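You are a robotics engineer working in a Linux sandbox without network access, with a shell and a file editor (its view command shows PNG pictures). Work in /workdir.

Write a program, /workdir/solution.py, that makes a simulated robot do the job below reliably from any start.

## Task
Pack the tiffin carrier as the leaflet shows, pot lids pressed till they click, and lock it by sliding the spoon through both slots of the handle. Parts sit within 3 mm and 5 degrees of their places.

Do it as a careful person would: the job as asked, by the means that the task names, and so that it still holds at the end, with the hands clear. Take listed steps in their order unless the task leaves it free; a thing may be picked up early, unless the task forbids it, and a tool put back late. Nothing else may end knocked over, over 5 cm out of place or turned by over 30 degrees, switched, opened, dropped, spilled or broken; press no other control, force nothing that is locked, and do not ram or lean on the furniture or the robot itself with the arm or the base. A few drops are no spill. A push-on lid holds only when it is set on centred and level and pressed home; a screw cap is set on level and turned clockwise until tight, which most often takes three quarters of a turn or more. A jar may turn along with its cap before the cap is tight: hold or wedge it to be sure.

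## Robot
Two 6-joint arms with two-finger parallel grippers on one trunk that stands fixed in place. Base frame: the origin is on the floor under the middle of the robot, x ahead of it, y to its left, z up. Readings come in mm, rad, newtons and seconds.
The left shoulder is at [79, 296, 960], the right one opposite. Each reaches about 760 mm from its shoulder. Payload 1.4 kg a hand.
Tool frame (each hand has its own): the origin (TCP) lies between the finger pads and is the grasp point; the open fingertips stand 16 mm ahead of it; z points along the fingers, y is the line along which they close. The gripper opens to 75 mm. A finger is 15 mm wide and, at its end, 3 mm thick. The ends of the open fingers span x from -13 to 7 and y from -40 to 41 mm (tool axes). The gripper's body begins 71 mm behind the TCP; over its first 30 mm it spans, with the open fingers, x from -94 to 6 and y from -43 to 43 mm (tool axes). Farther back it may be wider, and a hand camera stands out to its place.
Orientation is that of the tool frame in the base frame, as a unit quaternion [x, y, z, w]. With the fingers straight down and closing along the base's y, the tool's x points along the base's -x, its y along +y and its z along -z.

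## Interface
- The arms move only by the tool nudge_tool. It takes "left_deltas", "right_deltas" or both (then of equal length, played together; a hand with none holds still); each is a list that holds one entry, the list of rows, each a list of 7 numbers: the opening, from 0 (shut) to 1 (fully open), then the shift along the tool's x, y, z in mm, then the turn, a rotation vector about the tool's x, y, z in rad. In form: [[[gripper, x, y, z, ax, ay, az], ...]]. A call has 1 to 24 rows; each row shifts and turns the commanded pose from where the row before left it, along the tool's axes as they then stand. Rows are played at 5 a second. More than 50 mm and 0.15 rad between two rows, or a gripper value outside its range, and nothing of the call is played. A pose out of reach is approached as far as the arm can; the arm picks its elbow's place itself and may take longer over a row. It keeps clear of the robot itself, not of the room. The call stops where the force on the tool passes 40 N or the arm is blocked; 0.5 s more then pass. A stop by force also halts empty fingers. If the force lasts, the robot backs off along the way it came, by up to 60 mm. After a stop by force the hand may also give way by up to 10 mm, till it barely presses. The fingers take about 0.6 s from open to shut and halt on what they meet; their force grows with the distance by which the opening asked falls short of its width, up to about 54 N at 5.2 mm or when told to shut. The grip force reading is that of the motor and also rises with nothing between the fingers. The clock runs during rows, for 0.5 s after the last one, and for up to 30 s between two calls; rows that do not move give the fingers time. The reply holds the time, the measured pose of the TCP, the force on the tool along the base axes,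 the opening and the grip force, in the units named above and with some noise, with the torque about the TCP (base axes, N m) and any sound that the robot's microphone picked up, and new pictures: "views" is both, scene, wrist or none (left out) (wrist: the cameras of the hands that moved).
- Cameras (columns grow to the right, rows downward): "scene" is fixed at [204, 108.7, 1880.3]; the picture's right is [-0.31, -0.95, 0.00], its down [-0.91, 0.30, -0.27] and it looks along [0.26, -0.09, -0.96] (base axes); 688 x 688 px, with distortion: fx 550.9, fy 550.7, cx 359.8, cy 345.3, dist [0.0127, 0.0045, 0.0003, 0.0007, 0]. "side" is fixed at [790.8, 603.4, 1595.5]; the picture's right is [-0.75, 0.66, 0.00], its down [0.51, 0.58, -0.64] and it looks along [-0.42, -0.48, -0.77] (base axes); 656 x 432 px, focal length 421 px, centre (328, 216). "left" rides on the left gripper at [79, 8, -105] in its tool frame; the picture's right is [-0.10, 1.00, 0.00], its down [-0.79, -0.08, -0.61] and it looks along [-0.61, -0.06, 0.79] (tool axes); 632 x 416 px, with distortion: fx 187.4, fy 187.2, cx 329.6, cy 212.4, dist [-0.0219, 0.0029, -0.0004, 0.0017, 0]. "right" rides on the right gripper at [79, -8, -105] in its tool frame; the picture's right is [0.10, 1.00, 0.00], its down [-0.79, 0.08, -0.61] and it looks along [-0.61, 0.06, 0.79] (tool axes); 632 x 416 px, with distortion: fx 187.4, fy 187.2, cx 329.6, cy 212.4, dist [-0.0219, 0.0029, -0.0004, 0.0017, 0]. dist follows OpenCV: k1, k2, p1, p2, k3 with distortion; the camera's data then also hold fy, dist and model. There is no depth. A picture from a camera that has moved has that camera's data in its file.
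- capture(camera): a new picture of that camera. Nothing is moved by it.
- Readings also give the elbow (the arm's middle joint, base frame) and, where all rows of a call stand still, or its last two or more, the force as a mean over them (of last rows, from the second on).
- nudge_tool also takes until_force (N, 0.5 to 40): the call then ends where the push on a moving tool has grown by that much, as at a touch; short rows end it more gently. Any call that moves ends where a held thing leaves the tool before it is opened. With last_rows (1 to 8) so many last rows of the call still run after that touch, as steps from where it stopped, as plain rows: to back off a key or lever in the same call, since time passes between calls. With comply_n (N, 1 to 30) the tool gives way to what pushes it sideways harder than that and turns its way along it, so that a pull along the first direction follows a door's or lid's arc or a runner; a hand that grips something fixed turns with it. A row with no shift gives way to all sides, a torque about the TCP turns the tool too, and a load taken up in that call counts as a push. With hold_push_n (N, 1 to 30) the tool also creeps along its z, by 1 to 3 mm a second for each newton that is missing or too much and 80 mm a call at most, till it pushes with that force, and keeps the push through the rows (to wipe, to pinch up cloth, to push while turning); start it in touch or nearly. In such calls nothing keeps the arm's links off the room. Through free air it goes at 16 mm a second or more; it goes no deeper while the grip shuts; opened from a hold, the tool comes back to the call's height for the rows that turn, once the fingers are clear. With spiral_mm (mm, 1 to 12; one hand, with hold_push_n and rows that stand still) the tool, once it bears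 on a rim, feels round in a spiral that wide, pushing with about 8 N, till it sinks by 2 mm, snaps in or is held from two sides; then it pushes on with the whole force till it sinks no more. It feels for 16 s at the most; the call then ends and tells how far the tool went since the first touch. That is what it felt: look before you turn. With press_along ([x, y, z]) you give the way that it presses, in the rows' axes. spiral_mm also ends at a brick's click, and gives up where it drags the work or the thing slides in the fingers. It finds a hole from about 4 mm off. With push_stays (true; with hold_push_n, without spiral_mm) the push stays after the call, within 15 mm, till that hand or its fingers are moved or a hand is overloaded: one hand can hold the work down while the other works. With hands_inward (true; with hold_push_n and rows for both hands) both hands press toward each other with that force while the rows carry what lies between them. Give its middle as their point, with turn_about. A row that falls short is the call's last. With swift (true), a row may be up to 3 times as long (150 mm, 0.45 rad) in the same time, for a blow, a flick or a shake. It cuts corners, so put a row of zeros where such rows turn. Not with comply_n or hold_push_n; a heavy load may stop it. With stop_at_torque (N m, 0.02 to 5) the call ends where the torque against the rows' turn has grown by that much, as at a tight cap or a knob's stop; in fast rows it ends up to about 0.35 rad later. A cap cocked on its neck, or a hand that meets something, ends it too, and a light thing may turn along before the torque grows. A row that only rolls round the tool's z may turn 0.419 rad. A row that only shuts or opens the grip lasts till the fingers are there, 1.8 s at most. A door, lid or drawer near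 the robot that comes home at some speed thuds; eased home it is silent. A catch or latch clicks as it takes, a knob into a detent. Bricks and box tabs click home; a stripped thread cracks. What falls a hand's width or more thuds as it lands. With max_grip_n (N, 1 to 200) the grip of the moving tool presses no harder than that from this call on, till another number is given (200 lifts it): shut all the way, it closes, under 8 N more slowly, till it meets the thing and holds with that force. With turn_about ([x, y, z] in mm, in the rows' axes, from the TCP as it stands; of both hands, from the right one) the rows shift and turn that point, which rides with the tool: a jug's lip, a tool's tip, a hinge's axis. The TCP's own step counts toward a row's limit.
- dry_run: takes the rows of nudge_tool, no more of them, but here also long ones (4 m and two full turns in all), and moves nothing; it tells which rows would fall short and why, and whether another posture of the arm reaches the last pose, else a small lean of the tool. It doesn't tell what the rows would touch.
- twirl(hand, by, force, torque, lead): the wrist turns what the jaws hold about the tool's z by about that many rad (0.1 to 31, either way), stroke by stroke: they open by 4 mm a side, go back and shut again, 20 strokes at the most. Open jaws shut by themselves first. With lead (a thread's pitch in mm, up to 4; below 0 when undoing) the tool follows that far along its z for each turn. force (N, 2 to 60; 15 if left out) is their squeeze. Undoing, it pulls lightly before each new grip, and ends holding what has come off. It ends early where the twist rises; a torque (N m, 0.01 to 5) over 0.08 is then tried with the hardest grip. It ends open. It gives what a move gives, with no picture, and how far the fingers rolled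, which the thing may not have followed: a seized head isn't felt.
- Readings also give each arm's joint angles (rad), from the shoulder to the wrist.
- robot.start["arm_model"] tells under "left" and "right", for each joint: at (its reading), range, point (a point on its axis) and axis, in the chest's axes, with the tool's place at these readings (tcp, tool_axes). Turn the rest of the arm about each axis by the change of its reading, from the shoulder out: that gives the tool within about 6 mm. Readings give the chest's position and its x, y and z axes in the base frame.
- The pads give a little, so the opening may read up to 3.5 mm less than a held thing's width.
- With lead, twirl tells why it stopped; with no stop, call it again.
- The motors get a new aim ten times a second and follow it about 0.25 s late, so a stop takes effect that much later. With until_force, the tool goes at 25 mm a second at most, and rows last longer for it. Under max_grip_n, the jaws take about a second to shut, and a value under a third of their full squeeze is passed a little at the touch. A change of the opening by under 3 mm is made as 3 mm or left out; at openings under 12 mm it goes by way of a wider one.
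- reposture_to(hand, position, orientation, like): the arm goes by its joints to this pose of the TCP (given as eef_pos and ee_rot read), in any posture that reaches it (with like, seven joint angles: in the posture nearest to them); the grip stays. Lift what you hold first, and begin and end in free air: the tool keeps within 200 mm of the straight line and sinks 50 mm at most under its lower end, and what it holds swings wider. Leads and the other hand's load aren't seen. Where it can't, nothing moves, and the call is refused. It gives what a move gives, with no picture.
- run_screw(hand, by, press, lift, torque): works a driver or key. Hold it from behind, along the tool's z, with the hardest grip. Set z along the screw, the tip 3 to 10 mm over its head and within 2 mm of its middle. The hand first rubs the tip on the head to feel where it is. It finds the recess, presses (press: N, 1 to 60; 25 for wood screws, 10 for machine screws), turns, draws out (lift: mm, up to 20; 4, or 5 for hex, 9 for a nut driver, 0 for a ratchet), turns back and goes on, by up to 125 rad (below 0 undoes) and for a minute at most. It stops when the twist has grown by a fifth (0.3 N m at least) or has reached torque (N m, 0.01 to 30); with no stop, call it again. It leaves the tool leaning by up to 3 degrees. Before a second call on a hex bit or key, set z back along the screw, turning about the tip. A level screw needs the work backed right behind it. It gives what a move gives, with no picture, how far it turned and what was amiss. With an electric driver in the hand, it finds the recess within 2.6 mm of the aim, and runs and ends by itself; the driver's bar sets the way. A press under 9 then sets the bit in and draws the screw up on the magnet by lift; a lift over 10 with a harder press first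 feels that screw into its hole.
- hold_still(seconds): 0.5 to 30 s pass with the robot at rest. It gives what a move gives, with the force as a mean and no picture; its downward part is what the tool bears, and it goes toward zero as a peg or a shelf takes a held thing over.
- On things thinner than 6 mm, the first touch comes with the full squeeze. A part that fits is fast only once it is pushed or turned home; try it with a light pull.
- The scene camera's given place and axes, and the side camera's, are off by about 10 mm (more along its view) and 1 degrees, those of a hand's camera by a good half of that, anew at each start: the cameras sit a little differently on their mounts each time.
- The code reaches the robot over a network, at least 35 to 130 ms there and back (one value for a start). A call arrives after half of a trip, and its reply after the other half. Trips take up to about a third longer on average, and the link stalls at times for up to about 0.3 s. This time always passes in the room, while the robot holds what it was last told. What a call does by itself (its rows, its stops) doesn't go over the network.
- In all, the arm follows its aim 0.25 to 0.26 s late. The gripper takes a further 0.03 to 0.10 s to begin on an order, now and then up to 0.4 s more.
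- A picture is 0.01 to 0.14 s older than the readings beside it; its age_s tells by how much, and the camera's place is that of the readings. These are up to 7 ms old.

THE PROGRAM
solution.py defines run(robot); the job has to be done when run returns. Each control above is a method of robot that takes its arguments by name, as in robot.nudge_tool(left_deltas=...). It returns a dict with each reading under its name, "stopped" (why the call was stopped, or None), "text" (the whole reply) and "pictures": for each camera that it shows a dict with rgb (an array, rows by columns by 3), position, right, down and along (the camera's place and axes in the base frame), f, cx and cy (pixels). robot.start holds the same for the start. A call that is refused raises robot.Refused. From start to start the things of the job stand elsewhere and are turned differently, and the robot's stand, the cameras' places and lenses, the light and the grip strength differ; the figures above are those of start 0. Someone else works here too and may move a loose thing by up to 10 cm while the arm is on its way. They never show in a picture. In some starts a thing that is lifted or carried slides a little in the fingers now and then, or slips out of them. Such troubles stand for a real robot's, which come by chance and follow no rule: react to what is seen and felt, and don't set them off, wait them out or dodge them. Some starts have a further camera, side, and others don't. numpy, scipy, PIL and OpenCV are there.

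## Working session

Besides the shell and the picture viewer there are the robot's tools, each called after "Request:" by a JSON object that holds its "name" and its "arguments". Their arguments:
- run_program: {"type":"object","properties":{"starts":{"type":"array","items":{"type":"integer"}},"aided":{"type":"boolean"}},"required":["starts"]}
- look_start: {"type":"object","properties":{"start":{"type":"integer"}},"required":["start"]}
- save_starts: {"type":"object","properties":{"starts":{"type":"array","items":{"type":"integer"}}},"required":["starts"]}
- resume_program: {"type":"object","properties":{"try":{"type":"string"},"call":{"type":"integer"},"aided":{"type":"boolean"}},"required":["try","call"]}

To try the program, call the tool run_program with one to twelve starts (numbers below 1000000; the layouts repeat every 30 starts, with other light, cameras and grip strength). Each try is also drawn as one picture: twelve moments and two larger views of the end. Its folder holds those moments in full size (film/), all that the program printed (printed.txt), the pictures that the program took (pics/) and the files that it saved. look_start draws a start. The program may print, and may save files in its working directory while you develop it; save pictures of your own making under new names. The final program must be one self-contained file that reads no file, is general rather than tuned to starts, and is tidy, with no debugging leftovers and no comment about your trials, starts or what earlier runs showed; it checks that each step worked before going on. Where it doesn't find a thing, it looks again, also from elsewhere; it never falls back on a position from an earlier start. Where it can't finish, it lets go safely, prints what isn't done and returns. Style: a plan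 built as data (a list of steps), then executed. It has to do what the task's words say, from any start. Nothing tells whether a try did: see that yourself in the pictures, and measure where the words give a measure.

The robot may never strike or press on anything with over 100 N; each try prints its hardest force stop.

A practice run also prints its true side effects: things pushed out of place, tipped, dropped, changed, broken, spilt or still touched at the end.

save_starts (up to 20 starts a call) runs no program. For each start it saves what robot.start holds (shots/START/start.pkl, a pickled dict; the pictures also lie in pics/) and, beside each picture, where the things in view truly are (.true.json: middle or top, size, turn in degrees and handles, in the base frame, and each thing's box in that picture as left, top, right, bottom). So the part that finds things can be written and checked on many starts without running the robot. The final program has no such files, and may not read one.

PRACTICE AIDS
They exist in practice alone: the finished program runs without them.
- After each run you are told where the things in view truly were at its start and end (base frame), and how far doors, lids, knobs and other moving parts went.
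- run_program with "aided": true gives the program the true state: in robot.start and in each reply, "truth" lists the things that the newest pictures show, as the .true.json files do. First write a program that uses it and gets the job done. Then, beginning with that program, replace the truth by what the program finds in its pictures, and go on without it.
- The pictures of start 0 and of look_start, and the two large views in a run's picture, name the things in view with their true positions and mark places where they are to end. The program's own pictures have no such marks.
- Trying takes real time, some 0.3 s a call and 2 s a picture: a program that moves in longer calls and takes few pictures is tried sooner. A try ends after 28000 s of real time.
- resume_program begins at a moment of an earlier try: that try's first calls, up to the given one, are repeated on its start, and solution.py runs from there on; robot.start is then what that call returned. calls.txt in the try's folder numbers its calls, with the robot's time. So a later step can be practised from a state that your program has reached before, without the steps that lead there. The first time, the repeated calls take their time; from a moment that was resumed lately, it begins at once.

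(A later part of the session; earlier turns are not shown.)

View /workdir/v/m0.png

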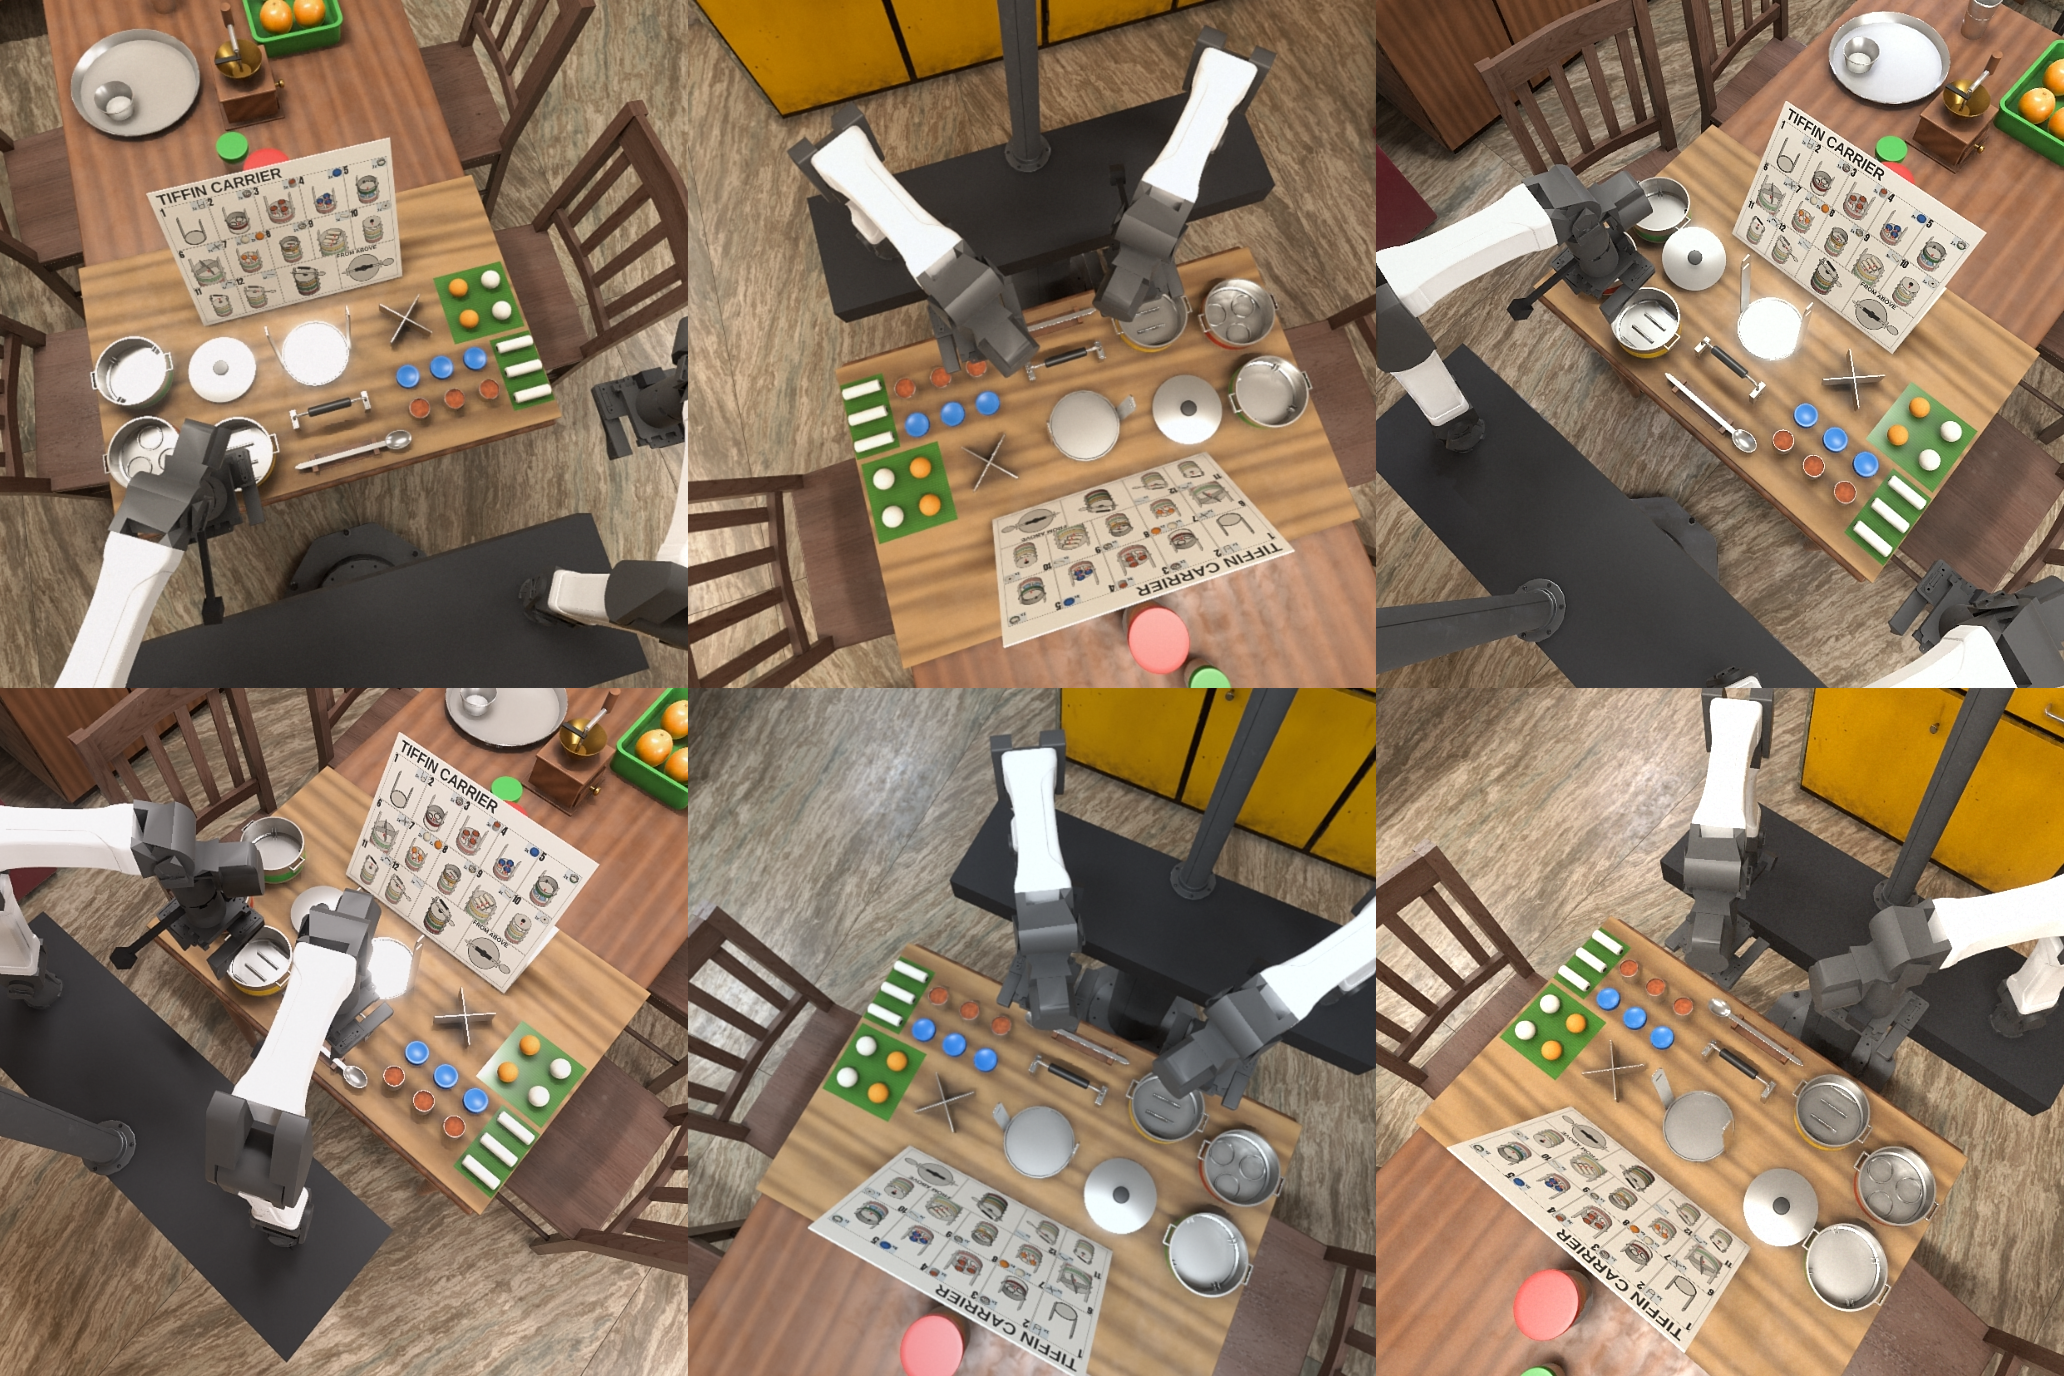

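```bash
cd /workdir; python3 - <<'E'
import json,glob,pickle,numpy as np
for s in range(0,30):
    T={}
    cams=[]
    for c in ['scene','side','left','right']:
        try: d=json.load(open(f'/workdir/shots/{s}/pics/000_{c}.true.json'))
        except: continue
        cams.append(c)
        for t in d['things']: T[(t['name'],tuple(t['centre']))]=t
    st=pickle.load(open(f'shots/{s}/start.pkl','rb'))
    h=[t for k,t in T.items() if k[0]=='carrier handle'][0]
    o=np.array(h['centre'])
    out=f"{s} H{h['centre']} y{h['yaw']} "
    for k,t in sorted(T.items()):
        if k[0] in('carrier lid','green tin','red tin','cross divider','locking spoon'): out+=f"{k[0][:9]}{(np.array(t['centre'])-o).astype(int).tolist()} y{t['yaw']:.0f} t{t['tilt']} "
    print(out,len(T),len(cams))
    print('     ',st['left_eef_pos'],st['right_eef_pos'],st['chest position'], st['pictures']['scene']['position'], st['pictures']['scene']['f'],st['pictures']['left']['f'], [ (c,p['rgb'].shape[:2]) for c,p in st['pictures'].items()])
E
```

```text
0 H[410.0, 100.0, 798.0] y-90.0 carrier l[143, 208, -7] y0 t21 cross div[140, -190, -21] y0 t0 green tin[170, 345, -11] y-90 t0 locking s[-85, -22, -23] y-90 t0 red tin[10, 345, -11] y-90 t0  16 4
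      [320.0, 230.3, 1005.9] [292.5, -409.9, 1004.6] [-0.1, -0.1, 960.1] [ 204.   108.7 1880.3] 550.9 187.4 [('scene', (688, 688)), ('right', (416, 632)), ('left', (416, 632)), ('side', (432, 656))]
1 H[460.0, -50.0, 798.0] y-90.0 carrier l[140, 186, -27] y-1 t0 cross div[140, -190, -21] y0 t0 green tin[170, 345, -11] y-90 t0 locking s[-85, -22, -23] y-90 t0 red tin[10, 345, -11] y-90 t0  16 4
      [302.0, 140.6, 1006.4] [248.8, -472.0, 1028.7] [0.2, 0.1, 960.1] [ 263.   -39.7 1873.1] 566.9 187.4 [('scene', (688, 688)), ('right', (416, 632)), ('left', (416, 632)), ('side', (432, 656))]
2 H[360.0, -50.0, 798.0] y-90.0 carrier l[154, 197, -27] y2 t0 cross div[140, -190, -21] y0 t0 green tin[170, 345, -11] y-90 t0 locking s[-85, -22, -23] y-90 t0 red tin[10, 345, -11] y-90 t0  16 4
      [266.2, 60.0, 1006.2] [286.4, -171.3, 1027.3] [-0.0, 0.0, 960.1] [ 555.  -125.8 1853.1] 571.7 187.4 [('scene', (688, 688)), ('right', (416, 632)), ('left', (416, 632)), ('side', (432, 656))]
3 H[460.0, 50.0, 798.0] y-90.0 carrier l[133, 212, -7] y-11 t21 cross div[140, -190, -21] y0 t0 green tin[170, 348, -11] y-90 t0 locking s[-85, -22, -23] y-90 t0 red tin[10, 345, -11] y-90 t0  16 4
      [347.4, 237.7, 1006.4] [279.8, -435.6, 1004.6] [0.0, 0.1, 959.9] [ 216.4 -197.8 1839.9] 587.1 187.4 [('scene', (688, 688)), ('right', (416, 632)), ('left', (416, 632)), ('side', (432, 656))]
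4 H[410.0, -100.0, 798.0] y-90.0 carrier l[135, 175, -27] y0 t0 cross div[140, -190, -21] y0 t0 green tin[170, 345, -11] y-90 t0 locking s[-85, -22, -23] y-90 t0 red tin[10, 345, -11] y-90 t0  16 4
      [266.8, 57.2, 1006.0] [289.1, -166.4, 1006.1] [-0.1, -0.1, 959.9] [ 128.7 -390.8 1807.2] 568.0 187.4 [('scene', (688, 688)), ('right', (416, 632)), ('left', (416, 632)), ('side', (432, 656))]
5 H[410.0, -50.0, 798.0] y-90.0 carrier l[146, 176, -27] y3 t0 cross div[140, -190, -21] y0 t0 green tin[170, 345, -11] y-90 t0 locking s[-85, -22, -23] y-90 t0 red tin[10, 345, -11] y-90 t0  16 4
      [307.9, 131.1, 1006.1] [310.6, -123.0, 1006.5] [0.0, 0.1, 960.1] [ 623.    24.2 1847.9] 568.5 187.4 [('scene', (688, 688)), ('right', (416, 632)), ('left', (416, 632)), ('side', (432, 656))]
6 H[410.0, -50.0, 798.0] y-90.0 carrier l[152, 206, -27] y0 t0 cross div[140, -190, -21] y0 t0 green tin[170, 345, -11] y-90 t0 locking s[-85, -22, -23] y-90 t0 red tin[10, 345, -11] y-90 t0  16 4
      [256.3, 96.2, 1029.9] [299.8, -146.5, 1006.0] [0.0, -0.0, 960.0] [ 664.7  131.  1819.2] 572.4 187.4 [('scene', (688, 688)), ('right', (416, 632)), ('left', (416, 632)), ('side', (432, 656))]
7 H[410.0, 50.0, 798.0] y-90.0 carrier l[141, 209, -27] y-5 t0 cross div[140, -190, -21] y0 t0 green tin[170, 348, -11] y-90 t0 locking s[-85, -22, -23] y-90 t0 red tin[10, 345, -11] y-90 t0  16 4
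      [325.9, 223.8, 1005.8] [281.3, -432.4, 1004.2] [0.1, 0.1, 960.0] [ 207.6   44.1 1870.1] 560.5 187.4 [('scene', (688, 688)), ('right', (416, 632)), ('left', (416, 632)), ('side', (432, 656))]
8 H[410.0, 50.0, 798.0] y-90.0 carrier l[153, 186, -27] y3 t0 cross div[140, -190, -21] y0 t0 green tin[170, 345, -11] y-90 t0 locking s[-85, -22, -23] y-90 t0 red tin[10, 345, -11] y-90 t0  16 4
      [317.2, 233.6, 1005.9] [279.1, -430.7, 1002.1] [-0.0, 0.1, 960.1] [ -26.7  156.5 2159.3] 796.5 187.4 [('scene', (688, 688)), ('right', (416, 632)), ('left', (416, 632)), ('side', (432, 656))]
9 H[460.0, 0.0, 798.0] y-90.0 carrier l[126, 210, -27] y-4 t0 cross div[140, -190, -21] y0 t0 green tin[170, 346, -11] y-90 t0 locking s[-85, -22, -23] y-90 t0 red tin[10, 345, -11] y-90 t0  16 4
      [308.8, 126.0, 1006.0] [266.8, -457.4, 1005.3] [-0.1, 0.1, 960.1] [ 369.2   27.9 1872.5] 557.3 187.4 [('scene', (688, 688)), ('right', (416, 632)), ('left', (416, 632)), ('side', (432, 656))]
10 H[460.0, 50.0, 798.0] y-90.0 carrier l[143, 196, -27] y-3 t0 cross div[140, -190, -21] y0 t0 green tin[170, 345, -11] y-90 t0 locking s[-85, -22, -23] y-90 t0 red tin[10, 345, -11] y-90 t0  16 4
      [321.2, 228.3, 1006.1] [278.4, -434.6, 1002.9] [-0.0, 0.1, 960.0] [ 515.3   68.1 1879.5] 566.2 187.4 [('scene', (688, 688)), ('right', (416, 632)), ('left', (416, 632)), ('side', (432, 656))]
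11 H[460.0, 50.0, 798.0] y-90.0 carrier l[156, 161, -27] y1 t0 cross div[140, -190, -21] y0 t0 green tin[170, 345, -11] y-90 t0 locking s[-85, -22, -23] y-90 t0 red tin[10, 345, -11] y-90 t0  16 4
      [348.2, 235.8, 1005.9] [279.6, -435.8, 1005.2] [-0.0, 0.0, 960.0] [ 110.4  162.6 1820. ] 543.3 187.4 [('scene', (688, 688)), ('right', (416, 632)), ('left', (416, 632)), ('side', (432, 656))]
12 H[410.0, 50.0, 798.0] y-90.0 carrier l[146, 200, -27] y0 t0 cross div[140, -190, -21] y0 t0 green tin[170, 349, -11] y-91 t0 locking s[-85, -22, -23] y-90 t0 red tin[10, 345, -11] y-90 t0  16 4
      [323.9, 224.2, 1006.0] [281.0, -432.1, 1003.6] [-0.1, -0.1, 959.9] [ 171.5  183.1 1849.6] 575.0 187.4 [('scene', (688, 688)), ('right', (416, 632)), ('left', (416, 632)), ('side', (432, 656))]
13 H[460.0, -100.0, 798.0] y-90.0 carrier l[139, 211, -7] y0 t21 cross div[140, -190, -21] y0 t0 green tin[170, 348, -11] y-90 t0 locking s[-85, -22, -23] y-90 t0 red tin[10, 345, -11] y-90 t0  16 4
      [266.9, 56.4, 1006.1] [232.8, -491.0, 1004.9] [0.0, -0.0, 960.1] [ 252.3 -245.  1860.8] 629.2 187.4 [('scene', (688, 688)), ('right', (416, 632)), ('left', (416, 632)), ('side', (432, 656))]
14 H[410.0, 100.0, 798.0] y-90.0 carrier l[147, 197, -27] y-2 t0 cross div[140, -190, -21] y0 t0 green tin[170, 345, -11] y-90 t0 locking s[-85, -22, -23] y-90 t0 red tin[10, 345, -11] y-90 t0  16 4
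      [333.6, 291.8, 1005.8] [294.8, -410.0, 1005.1] [0.1, -0.1, 960.1] [  -6.2  413.9 2139.3] 781.8 187.4 [('scene', (688, 688)), ('right', (416, 632)), ('left', (416, 632)), ('side', (432, 656))]
15 H[460.0, -100.0, 798.0] y-90.0 carrier l[140, 173, -27] y1 t0 cross div[140, -190, -21] y0 t0 green tin[170, 345, -11] y-90 t0 locking s[-85, -22, -23] y-90 t0 red tin[10, 345, -11] y-90 t0  16 4
      [267.9, 53.0, 1006.0] [232.4, -490.5, 1004.5] [0.1, 0.0, 960.0] [ 221.9    6.3 1858.7] 576.7 187.4 [('scene', (688, 688)), ('right', (416, 632)), ('left', (416, 632)), ('side', (432, 656))]
16 H[410.0, -50.0, 798.0] y-90.0 carrier l[141, 206, -27] y-5 t0 cross div[140, -190, -21] y0 t0 green tin[170, 346, -11] y-90 t0 locking s[-85, -22, -23] y-90 t0 red tin[10, 345, -11] y-90 t0  16 4
      [259.8, 85.7, 1005.1] [309.1, -127.0, 1006.2] [-0.1, 0.1, 959.9] [ 725.8  -27.4 2185.9] 851.6 187.4 [('scene', (688, 688)), ('right', (416, 632)), ('left', (416, 632)), ('side', (432, 656))]
17 H[410.0, -50.0, 798.0] y-90.0 carrier l[148, 202, -27] y-7 t0 cross div[140, -190, -21] y0 t0 green tin[170, 348, -11] y-91 t0 locking s[-85, -22, -23] y-90 t0 red tin[10, 345, -11] y-90 t0  16 4
      [262.2, 79.0, 1005.8] [250.0, -477.4, 1005.2] [-0.0, 0.0, 960.1] [ 457.3  -32.5 1883.1] 569.2 187.4 [('scene', (688, 688)), ('right', (416, 632)), ('left', (416, 632)), ('side', (432, 656))]
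18 H[360.0, -50.0, 798.0] y-90.0 carrier l[144, 211, -7] y-4 t21 cross div[140, -190, -21] y0 t0 green tin[171, 348, -11] y-90 t0 locking s[-85, -22, -23] y-90 t0 red tin[10, 345, -11] y-90 t0  16 4
      [306.8, 130.5, 1006.1] [281.2, -179.9, 1006.1] [-0.1, 0.1, 959.9] [ 480.4 -256.3 2210.6] 721.5 187.4 [('scene', (688, 688)), ('right', (416, 632)), ('left', (416, 632)), ('side', (432, 656))]
19 H[410.0, -50.0, 798.0] y-90.0 carrier l[142, 207, -27] y-2 t0 cross div[140, -190, -21] y0 t0 green tin[170, 346, -11] y-90 t0 locking s[-85, -22, -23] y-90 t0 red tin[10, 345, -11] y-90 t0  16 4
      [264.4, 64.2, 1006.6] [304.1, -136.8, 1006.2] [0.1, 0.1, 960.1] [ 504.2 -118.5 1874.5] 553.6 187.4 [('scene', (688, 688)), ('right', (416, 632)), ('left', (416, 632)), ('side', (432, 656))]
20 H[410.0, -100.0, 798.0] y-90.0 carrier l[146, 197, -27] y0 t0 cross div[140, -190, -21] y0 t0 green tin[170, 345, -11] y-90 t0 locking s[-85, -22, -23] y-90 t0 red tin[10, 345, -11] y-90 t0  16 4
      [267.6, 57.8, 1006.1] [230.9, -498.5, 1006.0] [0.0, 0.1, 960.1] [ 211.8  -84.  1872.8] 607.6 187.4 [('scene', (688, 688)), ('right', (416, 632)), ('left', (416, 632)), ('side', (432, 656))]
21 H[410.0, -100.0, 798.0] y-90.0 carrier l[138, 207, -27] y6 t0 cross div[140, -190, -21] y0 t0 green tin[170, 347, -11] y-90 t0 locking s[-85, -22, -23] y-90 t0 red tin[10, 345, -11] y-90 t0  16 4
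      [261.5, 78.0, 1005.8] [319.5, -232.2, 1005.9] [-0.1, -0.1, 960.0] [  22.1 -384.7 2156. ] 806.4 187.4 [('scene', (688, 688)), ('right', (416, 632)), ('left', (416, 632)), ('side', (432, 656))]
22 H[360.0, 50.0, 798.0] y-90.0 carrier l[146, 178, -27] y-3 t0 cross div[140, -190, -21] y0 t0 green tin[170, 345, -11] y-90 t0 locking s[-85, -22, -23] y-90 t0 red tin[10, 345, -11] y-90 t0  16 4
      [299.5, 146.5, 1006.1] [265.8, -64.9, 1005.9] [0.1, -0.0, 960.0] [ 597.8  155.5 2195.9] 793.5 187.4 [('scene', (688, 688)), ('right', (416, 632)), ('left', (416, 632)), ('side', (432, 656))]
23 H[410.0, -100.0, 798.0] y-90.0 carrier l[156, 204, -27] y0 t0 cross div[140, -190, -21] y0 t0 green tin[170, 346, -11] y-90 t0 locking s[-85, -22, -23] y-90 t0 red tin[10, 345, -11] y-90 t0  16 4
      [271.0, 38.5, 1006.0] [229.3, -493.5, 1005.2] [-0.0, -0.1, 960.0] [ 167.9  147.7 1829.8] 670.3 187.4 [('scene', (688, 688)), ('right', (416, 632)), ('left', (416, 632)), ('side', (432, 656))]
24 H[460.0, 0.0, 798.0] y-90.0 carrier l[141, 189, -27] y1 t0 cross div[140, -190, -21] y0 t0 green tin[170, 345, -11] y-90 t0 locking s[-85, -22, -23] y-90 t0 red tin[10, 345, -11] y-90 t0  16 4
      [309.9, 122.7, 1006.3] [265.1, -454.1, 1030.5] [0.2, 0.2, 960.1] [ 118.8  171.6 2174. ] 774.8 187.4 [('scene', (688, 688)), ('right', (416, 632)), ('left', (416, 632)), ('side', (432, 656))]
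25 H[460.0, -50.0, 798.0] y-90.0 carrier l[134, 203, -27] y-6 t0 cross div[140, -190, -21] y0 t0 green tin[171, 349, -11] y-90 t0 locking s[-85, -22, -23] y-90 t0 red tin[10, 345, -11] y-90 t0  16 4
      [304.8, 137.3, 1005.8] [251.0, -476.0, 1005.0] [0.1, -0.1, 959.9] [ 255.2  280.4 1811.4] 610.1 187.4 [('scene', (688, 688)), ('right', (416, 632)), ('left', (416, 632)), ('side', (432, 656))]
26 H[410.0, -50.0, 798.0] y-90.0 carrier l[150, 207, -27] y-3 t0 cross div[140, -190, -21] y0 t0 green tin[170, 348, -11] y-90 t0 locking s[-85, -22, -23] y-90 t0 red tin[10, 345, -11] y-90 t0  16 4
      [257.8, 92.4, 1005.8] [304.6, -136.9, 1005.9] [-0.1, 0.2, 960.0] [ 767.3  -69.8 2174. ] 860.3 187.4 [('scene', (688, 688)), ('right', (416, 632)), ('left', (416, 632)), ('side', (432, 656))]
27 H[410.0, 50.0, 798.0] y-90.0 carrier l[149, 203, -27] y2 t0 cross div[140, -190, -21] y0 t0 green tin[170, 345, -11] y-90 t0 locking s[-85, -22, -23] y-90 t0 red tin[10, 345, -11] y-90 t0  16 4
      [318.9, 233.6, 1005.7] [280.7, -431.9, 1002.7] [0.1, 0.1, 960.0] [ 437.5  108.9 1878.8] 565.5 187.4 [('scene', (688, 688)), ('right', (416, 632)), ('left', (416, 632)), ('side', (432, 656))]
28 H[460.0, 0.0, 798.0] y-90.0 carrier l[131, 204, -27] y-4 t0 cross div[140, -190, -21] y0 t0 green tin[170, 345, -11] y-90 t0 locking s[-85, -22, -23] y-90 t0 red tin[10, 345, -11] y-90 t0  16 4
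      [303.8, 137.5, 1006.0] [266.3, -456.8, 1004.2] [-0.1, -0.0, 960.0] [ 180.7   47.  1844. ] 549.5 187.4 [('scene', (688, 688)), ('right', (416, 632)), ('left', (416, 632)), ('side', (432, 656))]
29 H[460.0, 0.0, 798.0] y-90.0 carrier l[151, 190, -27] y-6 t0 cross div[140, -190, -21] y0 t0 green tin[170, 345, -11] y-90 t0 locking s[-85, -22, -23] y-90 t0 red tin[10, 345, -11] y-90 t0  16 4
      [306.0, 131.2, 1006.5] [266.2, -456.6, 1004.5] [-0.2, 0.1, 960.1] [ 107.  -101.  2183.9] 885.2 187.4 [('scene', (688, 688)), ('right', (416, 632)), ('left', (416, 632)), ('side', (432, 656))]
```

Request:
{"name": "look_start", "arguments": {"start": 3}}

```text
time_s: 0.0
left_eef_pos: [347.4, 237.7, 1006.4]
left_ee_rot: [0.001, 1.0, 0.003, -0.003]
left_wrist_force: [0.2, 0.5, -0.9]
left_ft_torque: [0.0, 0.01, 0.0]
left_finger_gap: 75.0
left_finger_force: 0.0
left_joint angles: [0.188, 0.262, 0.0, 1.424, 1.461, 1.574, 0.185]
left_elbow: [147.1, 284.2, 1214.7]
right_eef_pos: [279.8, -435.6, 1004.6]
right_ee_rot: [0.002, 1.0, -0.005, 0.001]
right_wrist_force: [1.3, 0.0, 0.3]
right_ft_torque: [0.0, 0.0, 0.01]
right_finger_gap: 75.0
right_finger_force: 0.1
right_joint angles: [-0.471, 0.091, 0.0, 1.634, 1.414, 1.578, -0.468]
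right_elbow: [99.1, -320.1, 1222.9]
chest position: [0.0, 0.1, 959.9]
chest axes: [[1.0, 0.0004, 0.0], [-0.0004, 1.0, 0.0], [0.0, 0.0, 1.0]]
pictures: runs/003_start3/pics/000_scene.png, runs/003_start3/pics/000_right.png, runs/003_start3/pics/000_left.png, runs/003_start3/pics/000_side.png
```

View /workdir/runs/003_start3/pics/000_side.png

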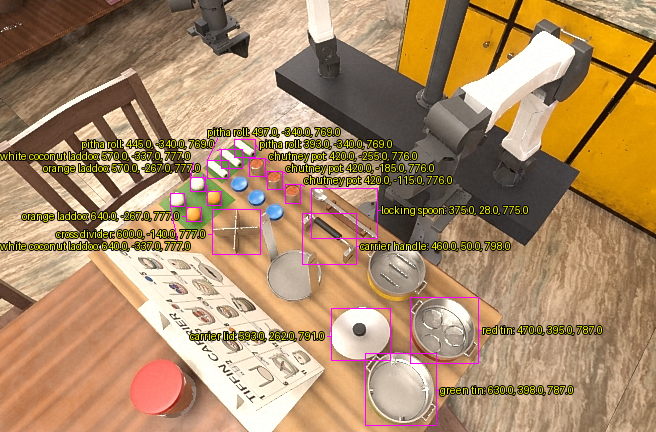

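```bash
cd /workdir; python3 -c "
from PIL import Image
M=Image.new('RGB',(656*3,432*3))
for i in range(9):
    M.paste(Image.open(f'shots/{1+i}/pics/000_side.png'),((i%3)*656,(i//3)*432))
M.save(f'v/m0.png')
"
```

```text
(no output)
```

View /workdir/v/m0.png

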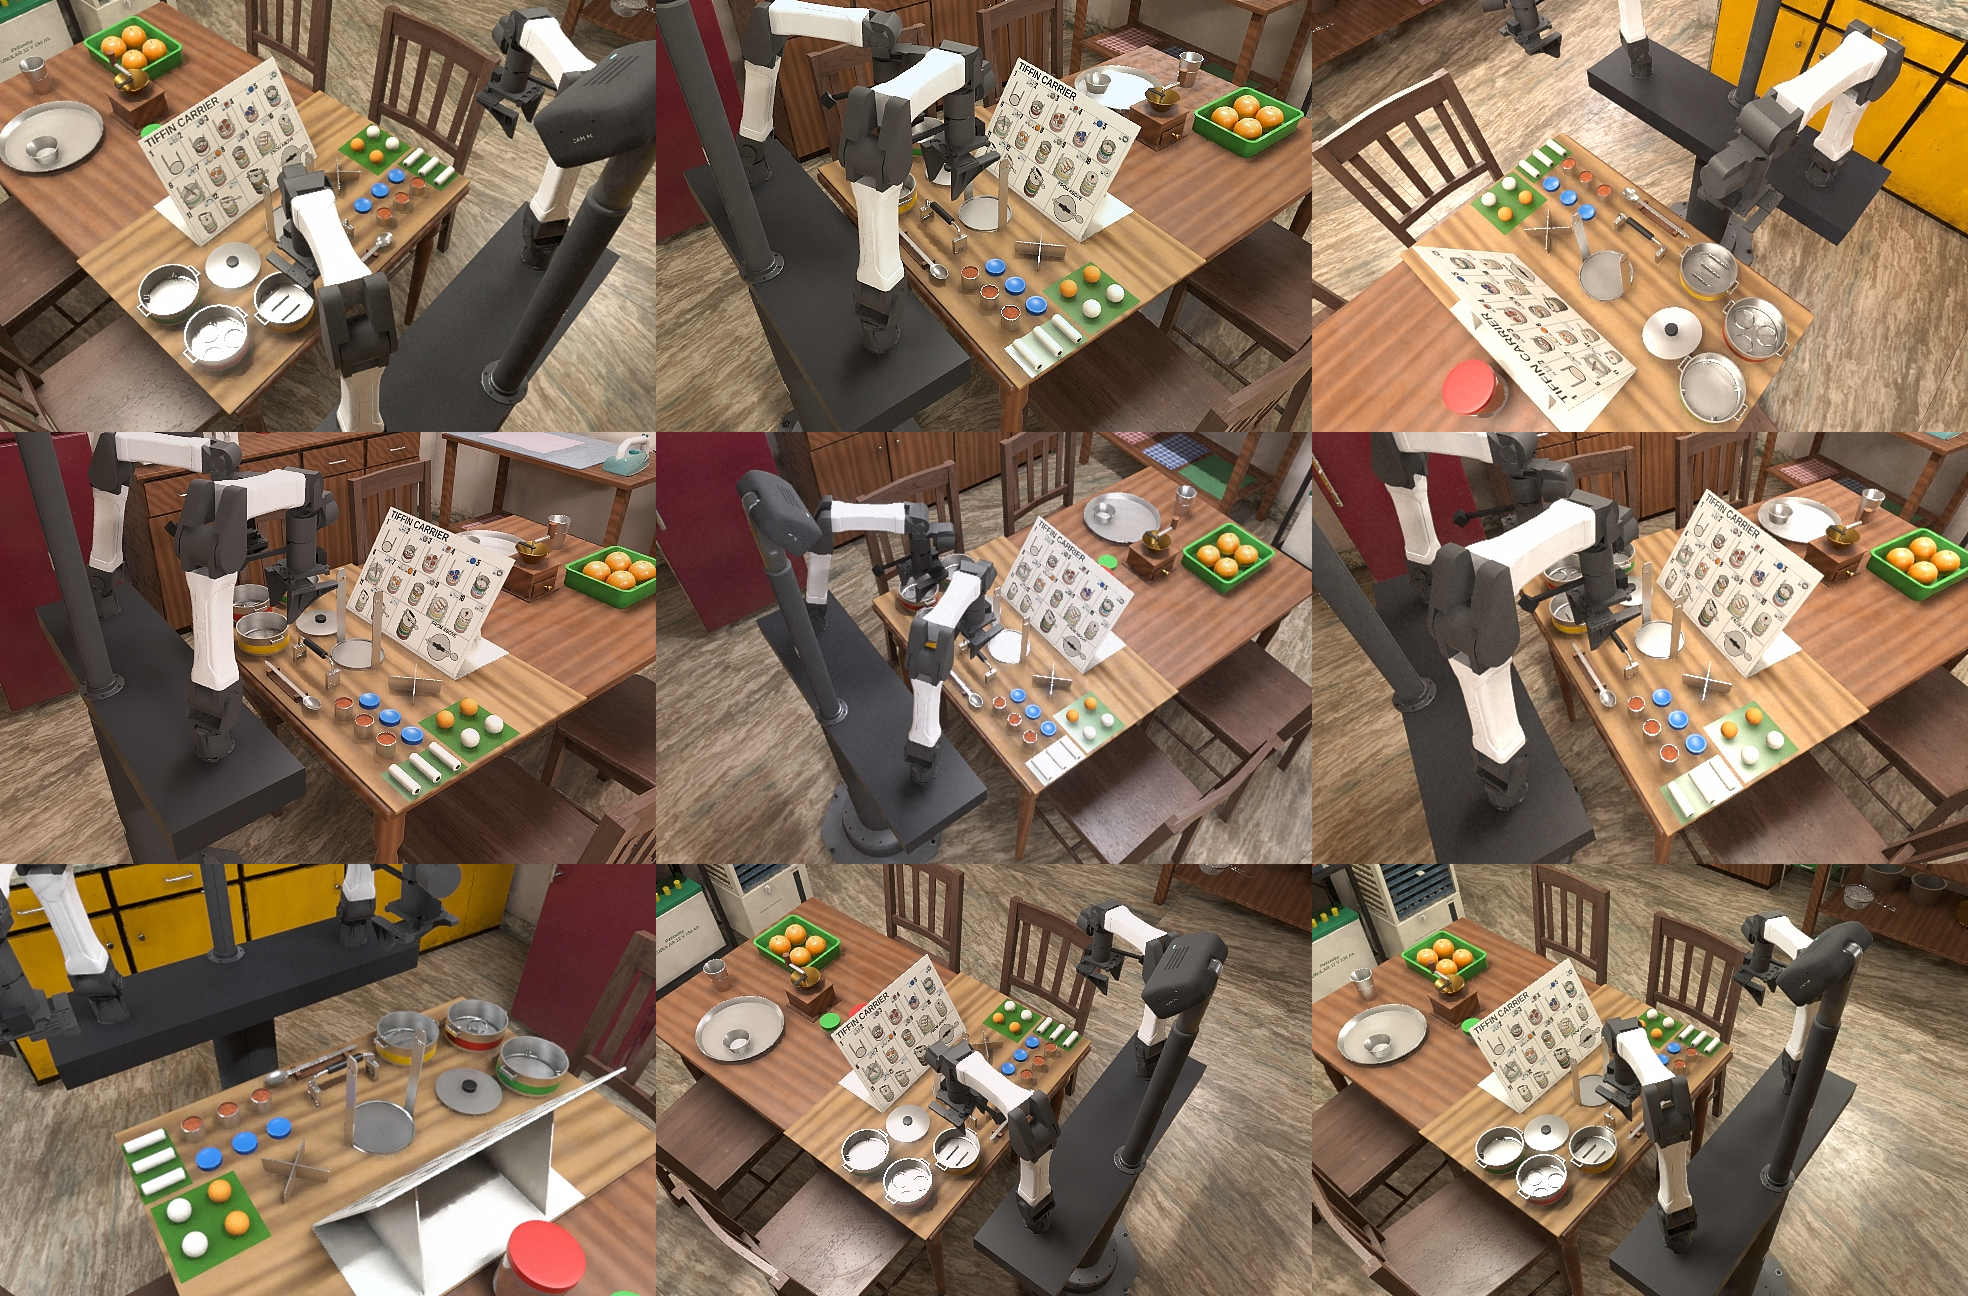

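```bash
cd /workdir; cat > explib.py <<'E'
import numpy as np, pickle
from scipy.spatial.transform import Rotation as Rot
DOWN=np.diag([-1.,1.,-1.])
def ori(yaw=0,pitch=0,roll=0):
    # degrees. yaw about base z; pitch>0: fingers point toward the tool's -x (forward at yaw 0)
    return Rot.from_euler('z',yaw,degrees=True).as_matrix()@Rot.from_euler('y',-pitch,degrees=True).as_matrix()@Rot.from_euler('x',roll,degrees=True).as_matrix()@DOWN
class X:
    def __init__(s,robot):
        s.r=robot; s.last=robot.start; s.log=[]; s.cmd={}; s.g={}
        for h in('left','right'):
            s.cmd[h]=s.pose(h); s.g[h]=1.0
        s.log.append(('start',robot.start,dict(s.cmd)))
    def pose(s,h):
        return np.array(s.last[h+'_eef_pos'],float),Rot.from_quat(s.last[h+'_ee_rot']).as_matrix()
    def rows(s,h,p,R,g,step=40,rs=0.13):
        p0,R0=s.cmd[h]; p=np.array(p,float)
        rv=Rot.from_matrix(R0.T@R).as_rotvec()
        n=int(max(1,np.ceil(np.linalg.norm(p-p0)/step),np.ceil(np.linalg.norm(rv)/rs)))
        rows=[];Rc=R0
        for i in range(n):
            rows.append([g,*(Rc.T@(p-p0)/n),*(rv/n)]); Rc=Rc@Rot.from_rotvec(rv/n).as_matrix()
        return [[float(v) for v in r] for r in rows]
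    def go(s,h,p=None,R=None,g=None,views=None,tag='',step=40,still=0,**kw):
        if g is not None: s.g[h]=g
        if p is None: p=s.cmd[h][0]
        if R is None: R=s.cmd[h][1]
        rows=s.rows(h,p,R,s.g[h],step)+[[s.g[h],0,0,0,0,0,0]]*still
        while rows:
            a={h+'_deltas':[rows[:24]]}; rows=rows[24:]
            if views and not rows: a['views']=views
            s.last=s.r.nudge_tool(**a,**kw)
        s.cmd[h]=(np.array(p,float),R)
        pm,Rm=s.pose(h)
        print(tag,h,'t',s.last['time_s'],'cmd',np.round(p,1),'err',np.round(pm-p,1),'rot',np.round(np.degrees(Rot.from_matrix(Rm@R.T).as_rotvec()),1),'F',s.last[h+'_wrist_force'],'gap',s.last[h+'_finger_gap'],s.last[h+'_finger_force'],s.last['stopped'])
        s.log.append((tag,s.last,dict(s.cmd)))
        return s.last
    def cap(s,c,tag=''):
        r=s.r.capture(camera=c); s.log.append((tag,r,dict(s.cmd))); return r
    def save(s): pickle.dump(s.log,open('log.pkl','wb'))
E
cat > e1.py <<'E'
def run(robot):
    x=X(robot)
    print(robot.start.get('truth'))
    x.go('left',[330,430,1050],ori(0),views='both',tag='a')
    print(x.last['text'])
    x.go('right',[400,-100,1050],ori(0),views='wrist',tag='a')
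    x.go('right',[520,100,1050],ori(0),views='both',tag='a')
    x.go('right',[540,100,1000],ori(0),views='wrist',tag='a')
    x.go('right',[550,100,1000],ori(60),views='both',tag='a')
    x.go('right',[550,100,1000],ori(90),views='both',tag='a')
    x.go('right',[450,-60,1000],ori(90,30),views='wrist',tag='a')
    x.go('right',[550,-20,930],ori(90,30),views='wrist',tag='a')
    x.go('right',[410,-20,900],ori(90,20),views='wrist',tag='a')
    x.go('right',[410,0,830],ori(90,20),views='wrist',tag='a')
    x.go('right',[410,-20,900],ori(90,0),tag='a')
    x.go('right',[410,-135,830],ori(0,0),views='wrist',tag='a')
    x.go('right',[410,-135,950],ori(0,0),tag='a')
    x.go('left',[420,445,880],ori(0),views='wrist',tag='a')
    x.go('left',[580,445,880],ori(0),views='wrist',tag='a')
    x.go('left',[400,280,880],ori(0),views='wrist',tag='a')
    x.go('left',[410,100,880],ori(0),views='wrist',tag='a')
    x.go('left',[410,200,1020],ori(0),tag='a')
    x.go('left',[560,100,1060],ori(0,50),views='wrist',tag='a')
    x.save()
E
cat explib.py e1.py > solution.py
```

```text
(no output)
```

Request:
{"name": "run_program", "arguments": {"starts": [0], "aided": true}}

```text
start 0: the program ran to its end; ended at 31 s after 19 calls; force stops 0; side effects: none; picture: runs/004_start0/film.png
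truly, at the start (base frame, mm): red tin middle [420.0, 445.0, 787.0], turned -90.0 degrees; chutney pot middle [370.0, -65.0, 776.0], turned 0.0 degrees; chutney pot middle [370.0, -135.0, 776.0], turned -90.0 degrees; chutney pot middle [370.0, -205.0, 776.0], turned -90.0 degrees; pitha roll middle [343.0, -290.0, 769.0], turned -90.0 degrees; cross divider middle [550.0, -90.0, 777.0], turned 0.0 degrees; orange laddoo middle [520.0, -217.0, 777.0], turned 0.0 degrees; white coconut laddoo middle [520.0, -287.0, 777.0], turned 0.0 degrees; green tin middle [580.0, 445.0, 787.0], turned -90.0 degrees; orange laddoo middle [590.0, -217.0, 777.0], turned 0.0 degrees; pitha roll middle [395.0, -290.0, 769.0], turned -90.0 degrees; pitha roll middle [447.0, -290.0, 769.0], turned -90.0 degrees; white coconut laddoo middle [590.0, -287.0, 777.0], turned 0.0 degrees; carrier lid middle [553.0, 308.0, 791.0], turned 0.0 degrees; carrier handle middle [410.0, 100.0, 798.0], turned -90.0 degrees; locking spoon middle [325.0, 78.0, 775.0], turned -90.0 degrees
truly, at the end (base frame, mm): red tin middle [368.0, 463.0, 787.0], turned -89.0 degrees; chutney pot middle [370.0, -65.0, 776.0], turned 0.0 degrees; chutney pot middle [370.0, -135.0, 776.0], turned -90.0 degrees; chutney pot middle [370.0, -205.0, 776.0], turned -90.0 degrees; pitha roll middle [343.0, -290.0, 769.0], turned -90.0 degrees; cross divider middle [550.0, -90.0, 777.0], turned 0.0 degrees; orange laddoo middle [520.0, -217.0, 777.0], turned 0.0 degrees; white coconut laddoo middle [520.0, -287.0, 777.0], turned 0.0 degrees; green tin middle [580.0, 445.0, 787.0], turned -90.0 degrees; orange laddoo middle [590.0, -217.0, 777.0], turned 0.0 degrees; pitha roll middle [395.0, -290.0, 769.0], turned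 -90.0 degrees; pitha roll middle [447.0, -290.0, 769.0], turned -90.0 degrees; white coconut laddoo middle [590.0, -287.0, 777.0], turned 0.0 degrees; carrier lid middle [553.0, 308.0, 791.0], turned 0.0 degrees; carrier handle middle [410.0, 100.0, 798.0], turned -90.0 degrees; locking spoon middle [325.0, 78.0, 775.0], turned -90.0 degrees
0.1, 0.9, 0.3]
right_ft_torque: [-0.02, -0.01, -0.03]
right_finger_gap: 75.0
right_finger_force: 0.1
right_joint angles: [-0.374, 0.101, 0.0, 1.623, 1.419, 1.581, -0.37]
right_elbow: [103.0, -317.0, 1223.0]
left joints allow a turn about the tool's z of: [1.92, -2.269]
chest position: [-0.1, -0.1, 960.1]
chest axes: [[1.0, 0.0, 0.0], [0.0, 1.0, 0.0], [0.0, 0.0, 1.0]]
a right t 3.3 cmd [ 400 -100 1050] err [ -51.8 -148.5  -24.4] rot [-0.1 -0.3  0.1] F [-2.3, -0.2, -1.7] gap 75.0 0.1 None
a right t 4.1 cmd [ 520  100 1050] err [-162.8 -332.   -25.8] rot [-0.1 -0.8  0.2] F [-2.4, 1.0, -1.0] gap 75.0 0.1 None
a right t 5.1 cmd [ 540  100 1000] err [-162.7 -333.6  -25.3] rot [-0.1 -0.8  0. ] F [-1.3, 0.7, 1.2] gap 75.0 0.0 None
a right t 7.5 cmd [ 550  100 1000] err [-162.4 -333.9  -26.3] rot [-0.3 -0.4 -0.1] F [0.8, 0.0, 0.1] gap 75.0 0.1 None
a right t 9.2 cmd [ 550  100 1000] err [-162.1 -333.5  -26.2] rot [-0.2 -0.4 -0.2] F [1.6, 0.2, 0.7] gap 75.0 0.1 None
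a right t 10.9 cmd [ 450  -60 1000] err [-152.6 -316.9  -26.3] rot [-3.6 -0.3 -0.3] F [-1.0, 1.3, 0.2] gap 75.0 0.0 None
a right t 12.3 cmd [550 -20 930] err [-150.9 -321.   -28.3] rot [-3.4 -0.6  0. ] F [-2.6, 0.0, 0.2] gap 75.0 0.2 None
a right t 13.7 cmd [410 -20 900] err [-151.8 -321.6  -29.3] rot [-3.  -0.3  0.1] F [0.7, 0.0, 0.0] gap 75.0 0.0 None
a right t 14.7 cmd [410   0 830] err [-148.9 -326.6  -31.3] rot [-3.2 -0.8  0.1] F [0.6, -0.9, 1.1] gap 75.0 0.0 None
a right t 15.9 cmd [410 -20 900] err [-148.9 -321.1  -30.7] rot [-2.9 -0.5  0.2] F [-0.6, 0.1, -0.6] gap 75.0 0.1 None
a right t 19.1 cmd [ 410 -135  830] err [-151.  -326.1  -21.4] rot [-3.4 -0.5  0.1] F [-2.3, 1.1, 0.8] gap 75.0 0.2 None
a right t 20.4 cmd [ 410 -135  950] err [-153.7 -318.1  -21.9] rot [-3.3 -0.5  0.1] F [-0.6, -1.2, -0.6] gap 75.0 0.0 None
a left t 22.0 cmd [420 445 880] err [ -5.  -66.1 -17. ] rot [ 0.2 -0.1 -0.2] F [-3.5, -0.3, 0.2] gap 75.0 0.1 None
a left t 23.3 cmd [580 445 880] err [-52.9 -66.5 -15.7] rot [ 0.2 -0.7 -0.2] F [3.2, 1.2, 0.2] gap 75.0 0.0 None
a left t 25.3 cmd [400 280 880] err [-55.  -69.  -19.6] rot [-0.3 -0.3 -0.2] F [2.2, 0.3, 0.3] gap 75.0 0.1 None
a left t 26.9 cmd [410 100 880] err [-56.3 -70.2 -19.8] rot [-0.3 -0.5 -0.2] F [-2.5, 2.8, -0.6] gap 75.0 0.0 None
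a left t 28.5 cmd [ 410  200 1020] err [-56.2 -69.3 -19.9] rot [ 0.  -0.5  0. ] F [-1.8, 0.3, -1.3] gap 75.0 0.1 None
a left t 30.6 cmd [ 560  100 1060] err [-57.9 -68.  -15.9] rot [-0.  -0.6  0.1] F [-0.2, -0.5, 1.6] gap 75.0 0.1 None
```

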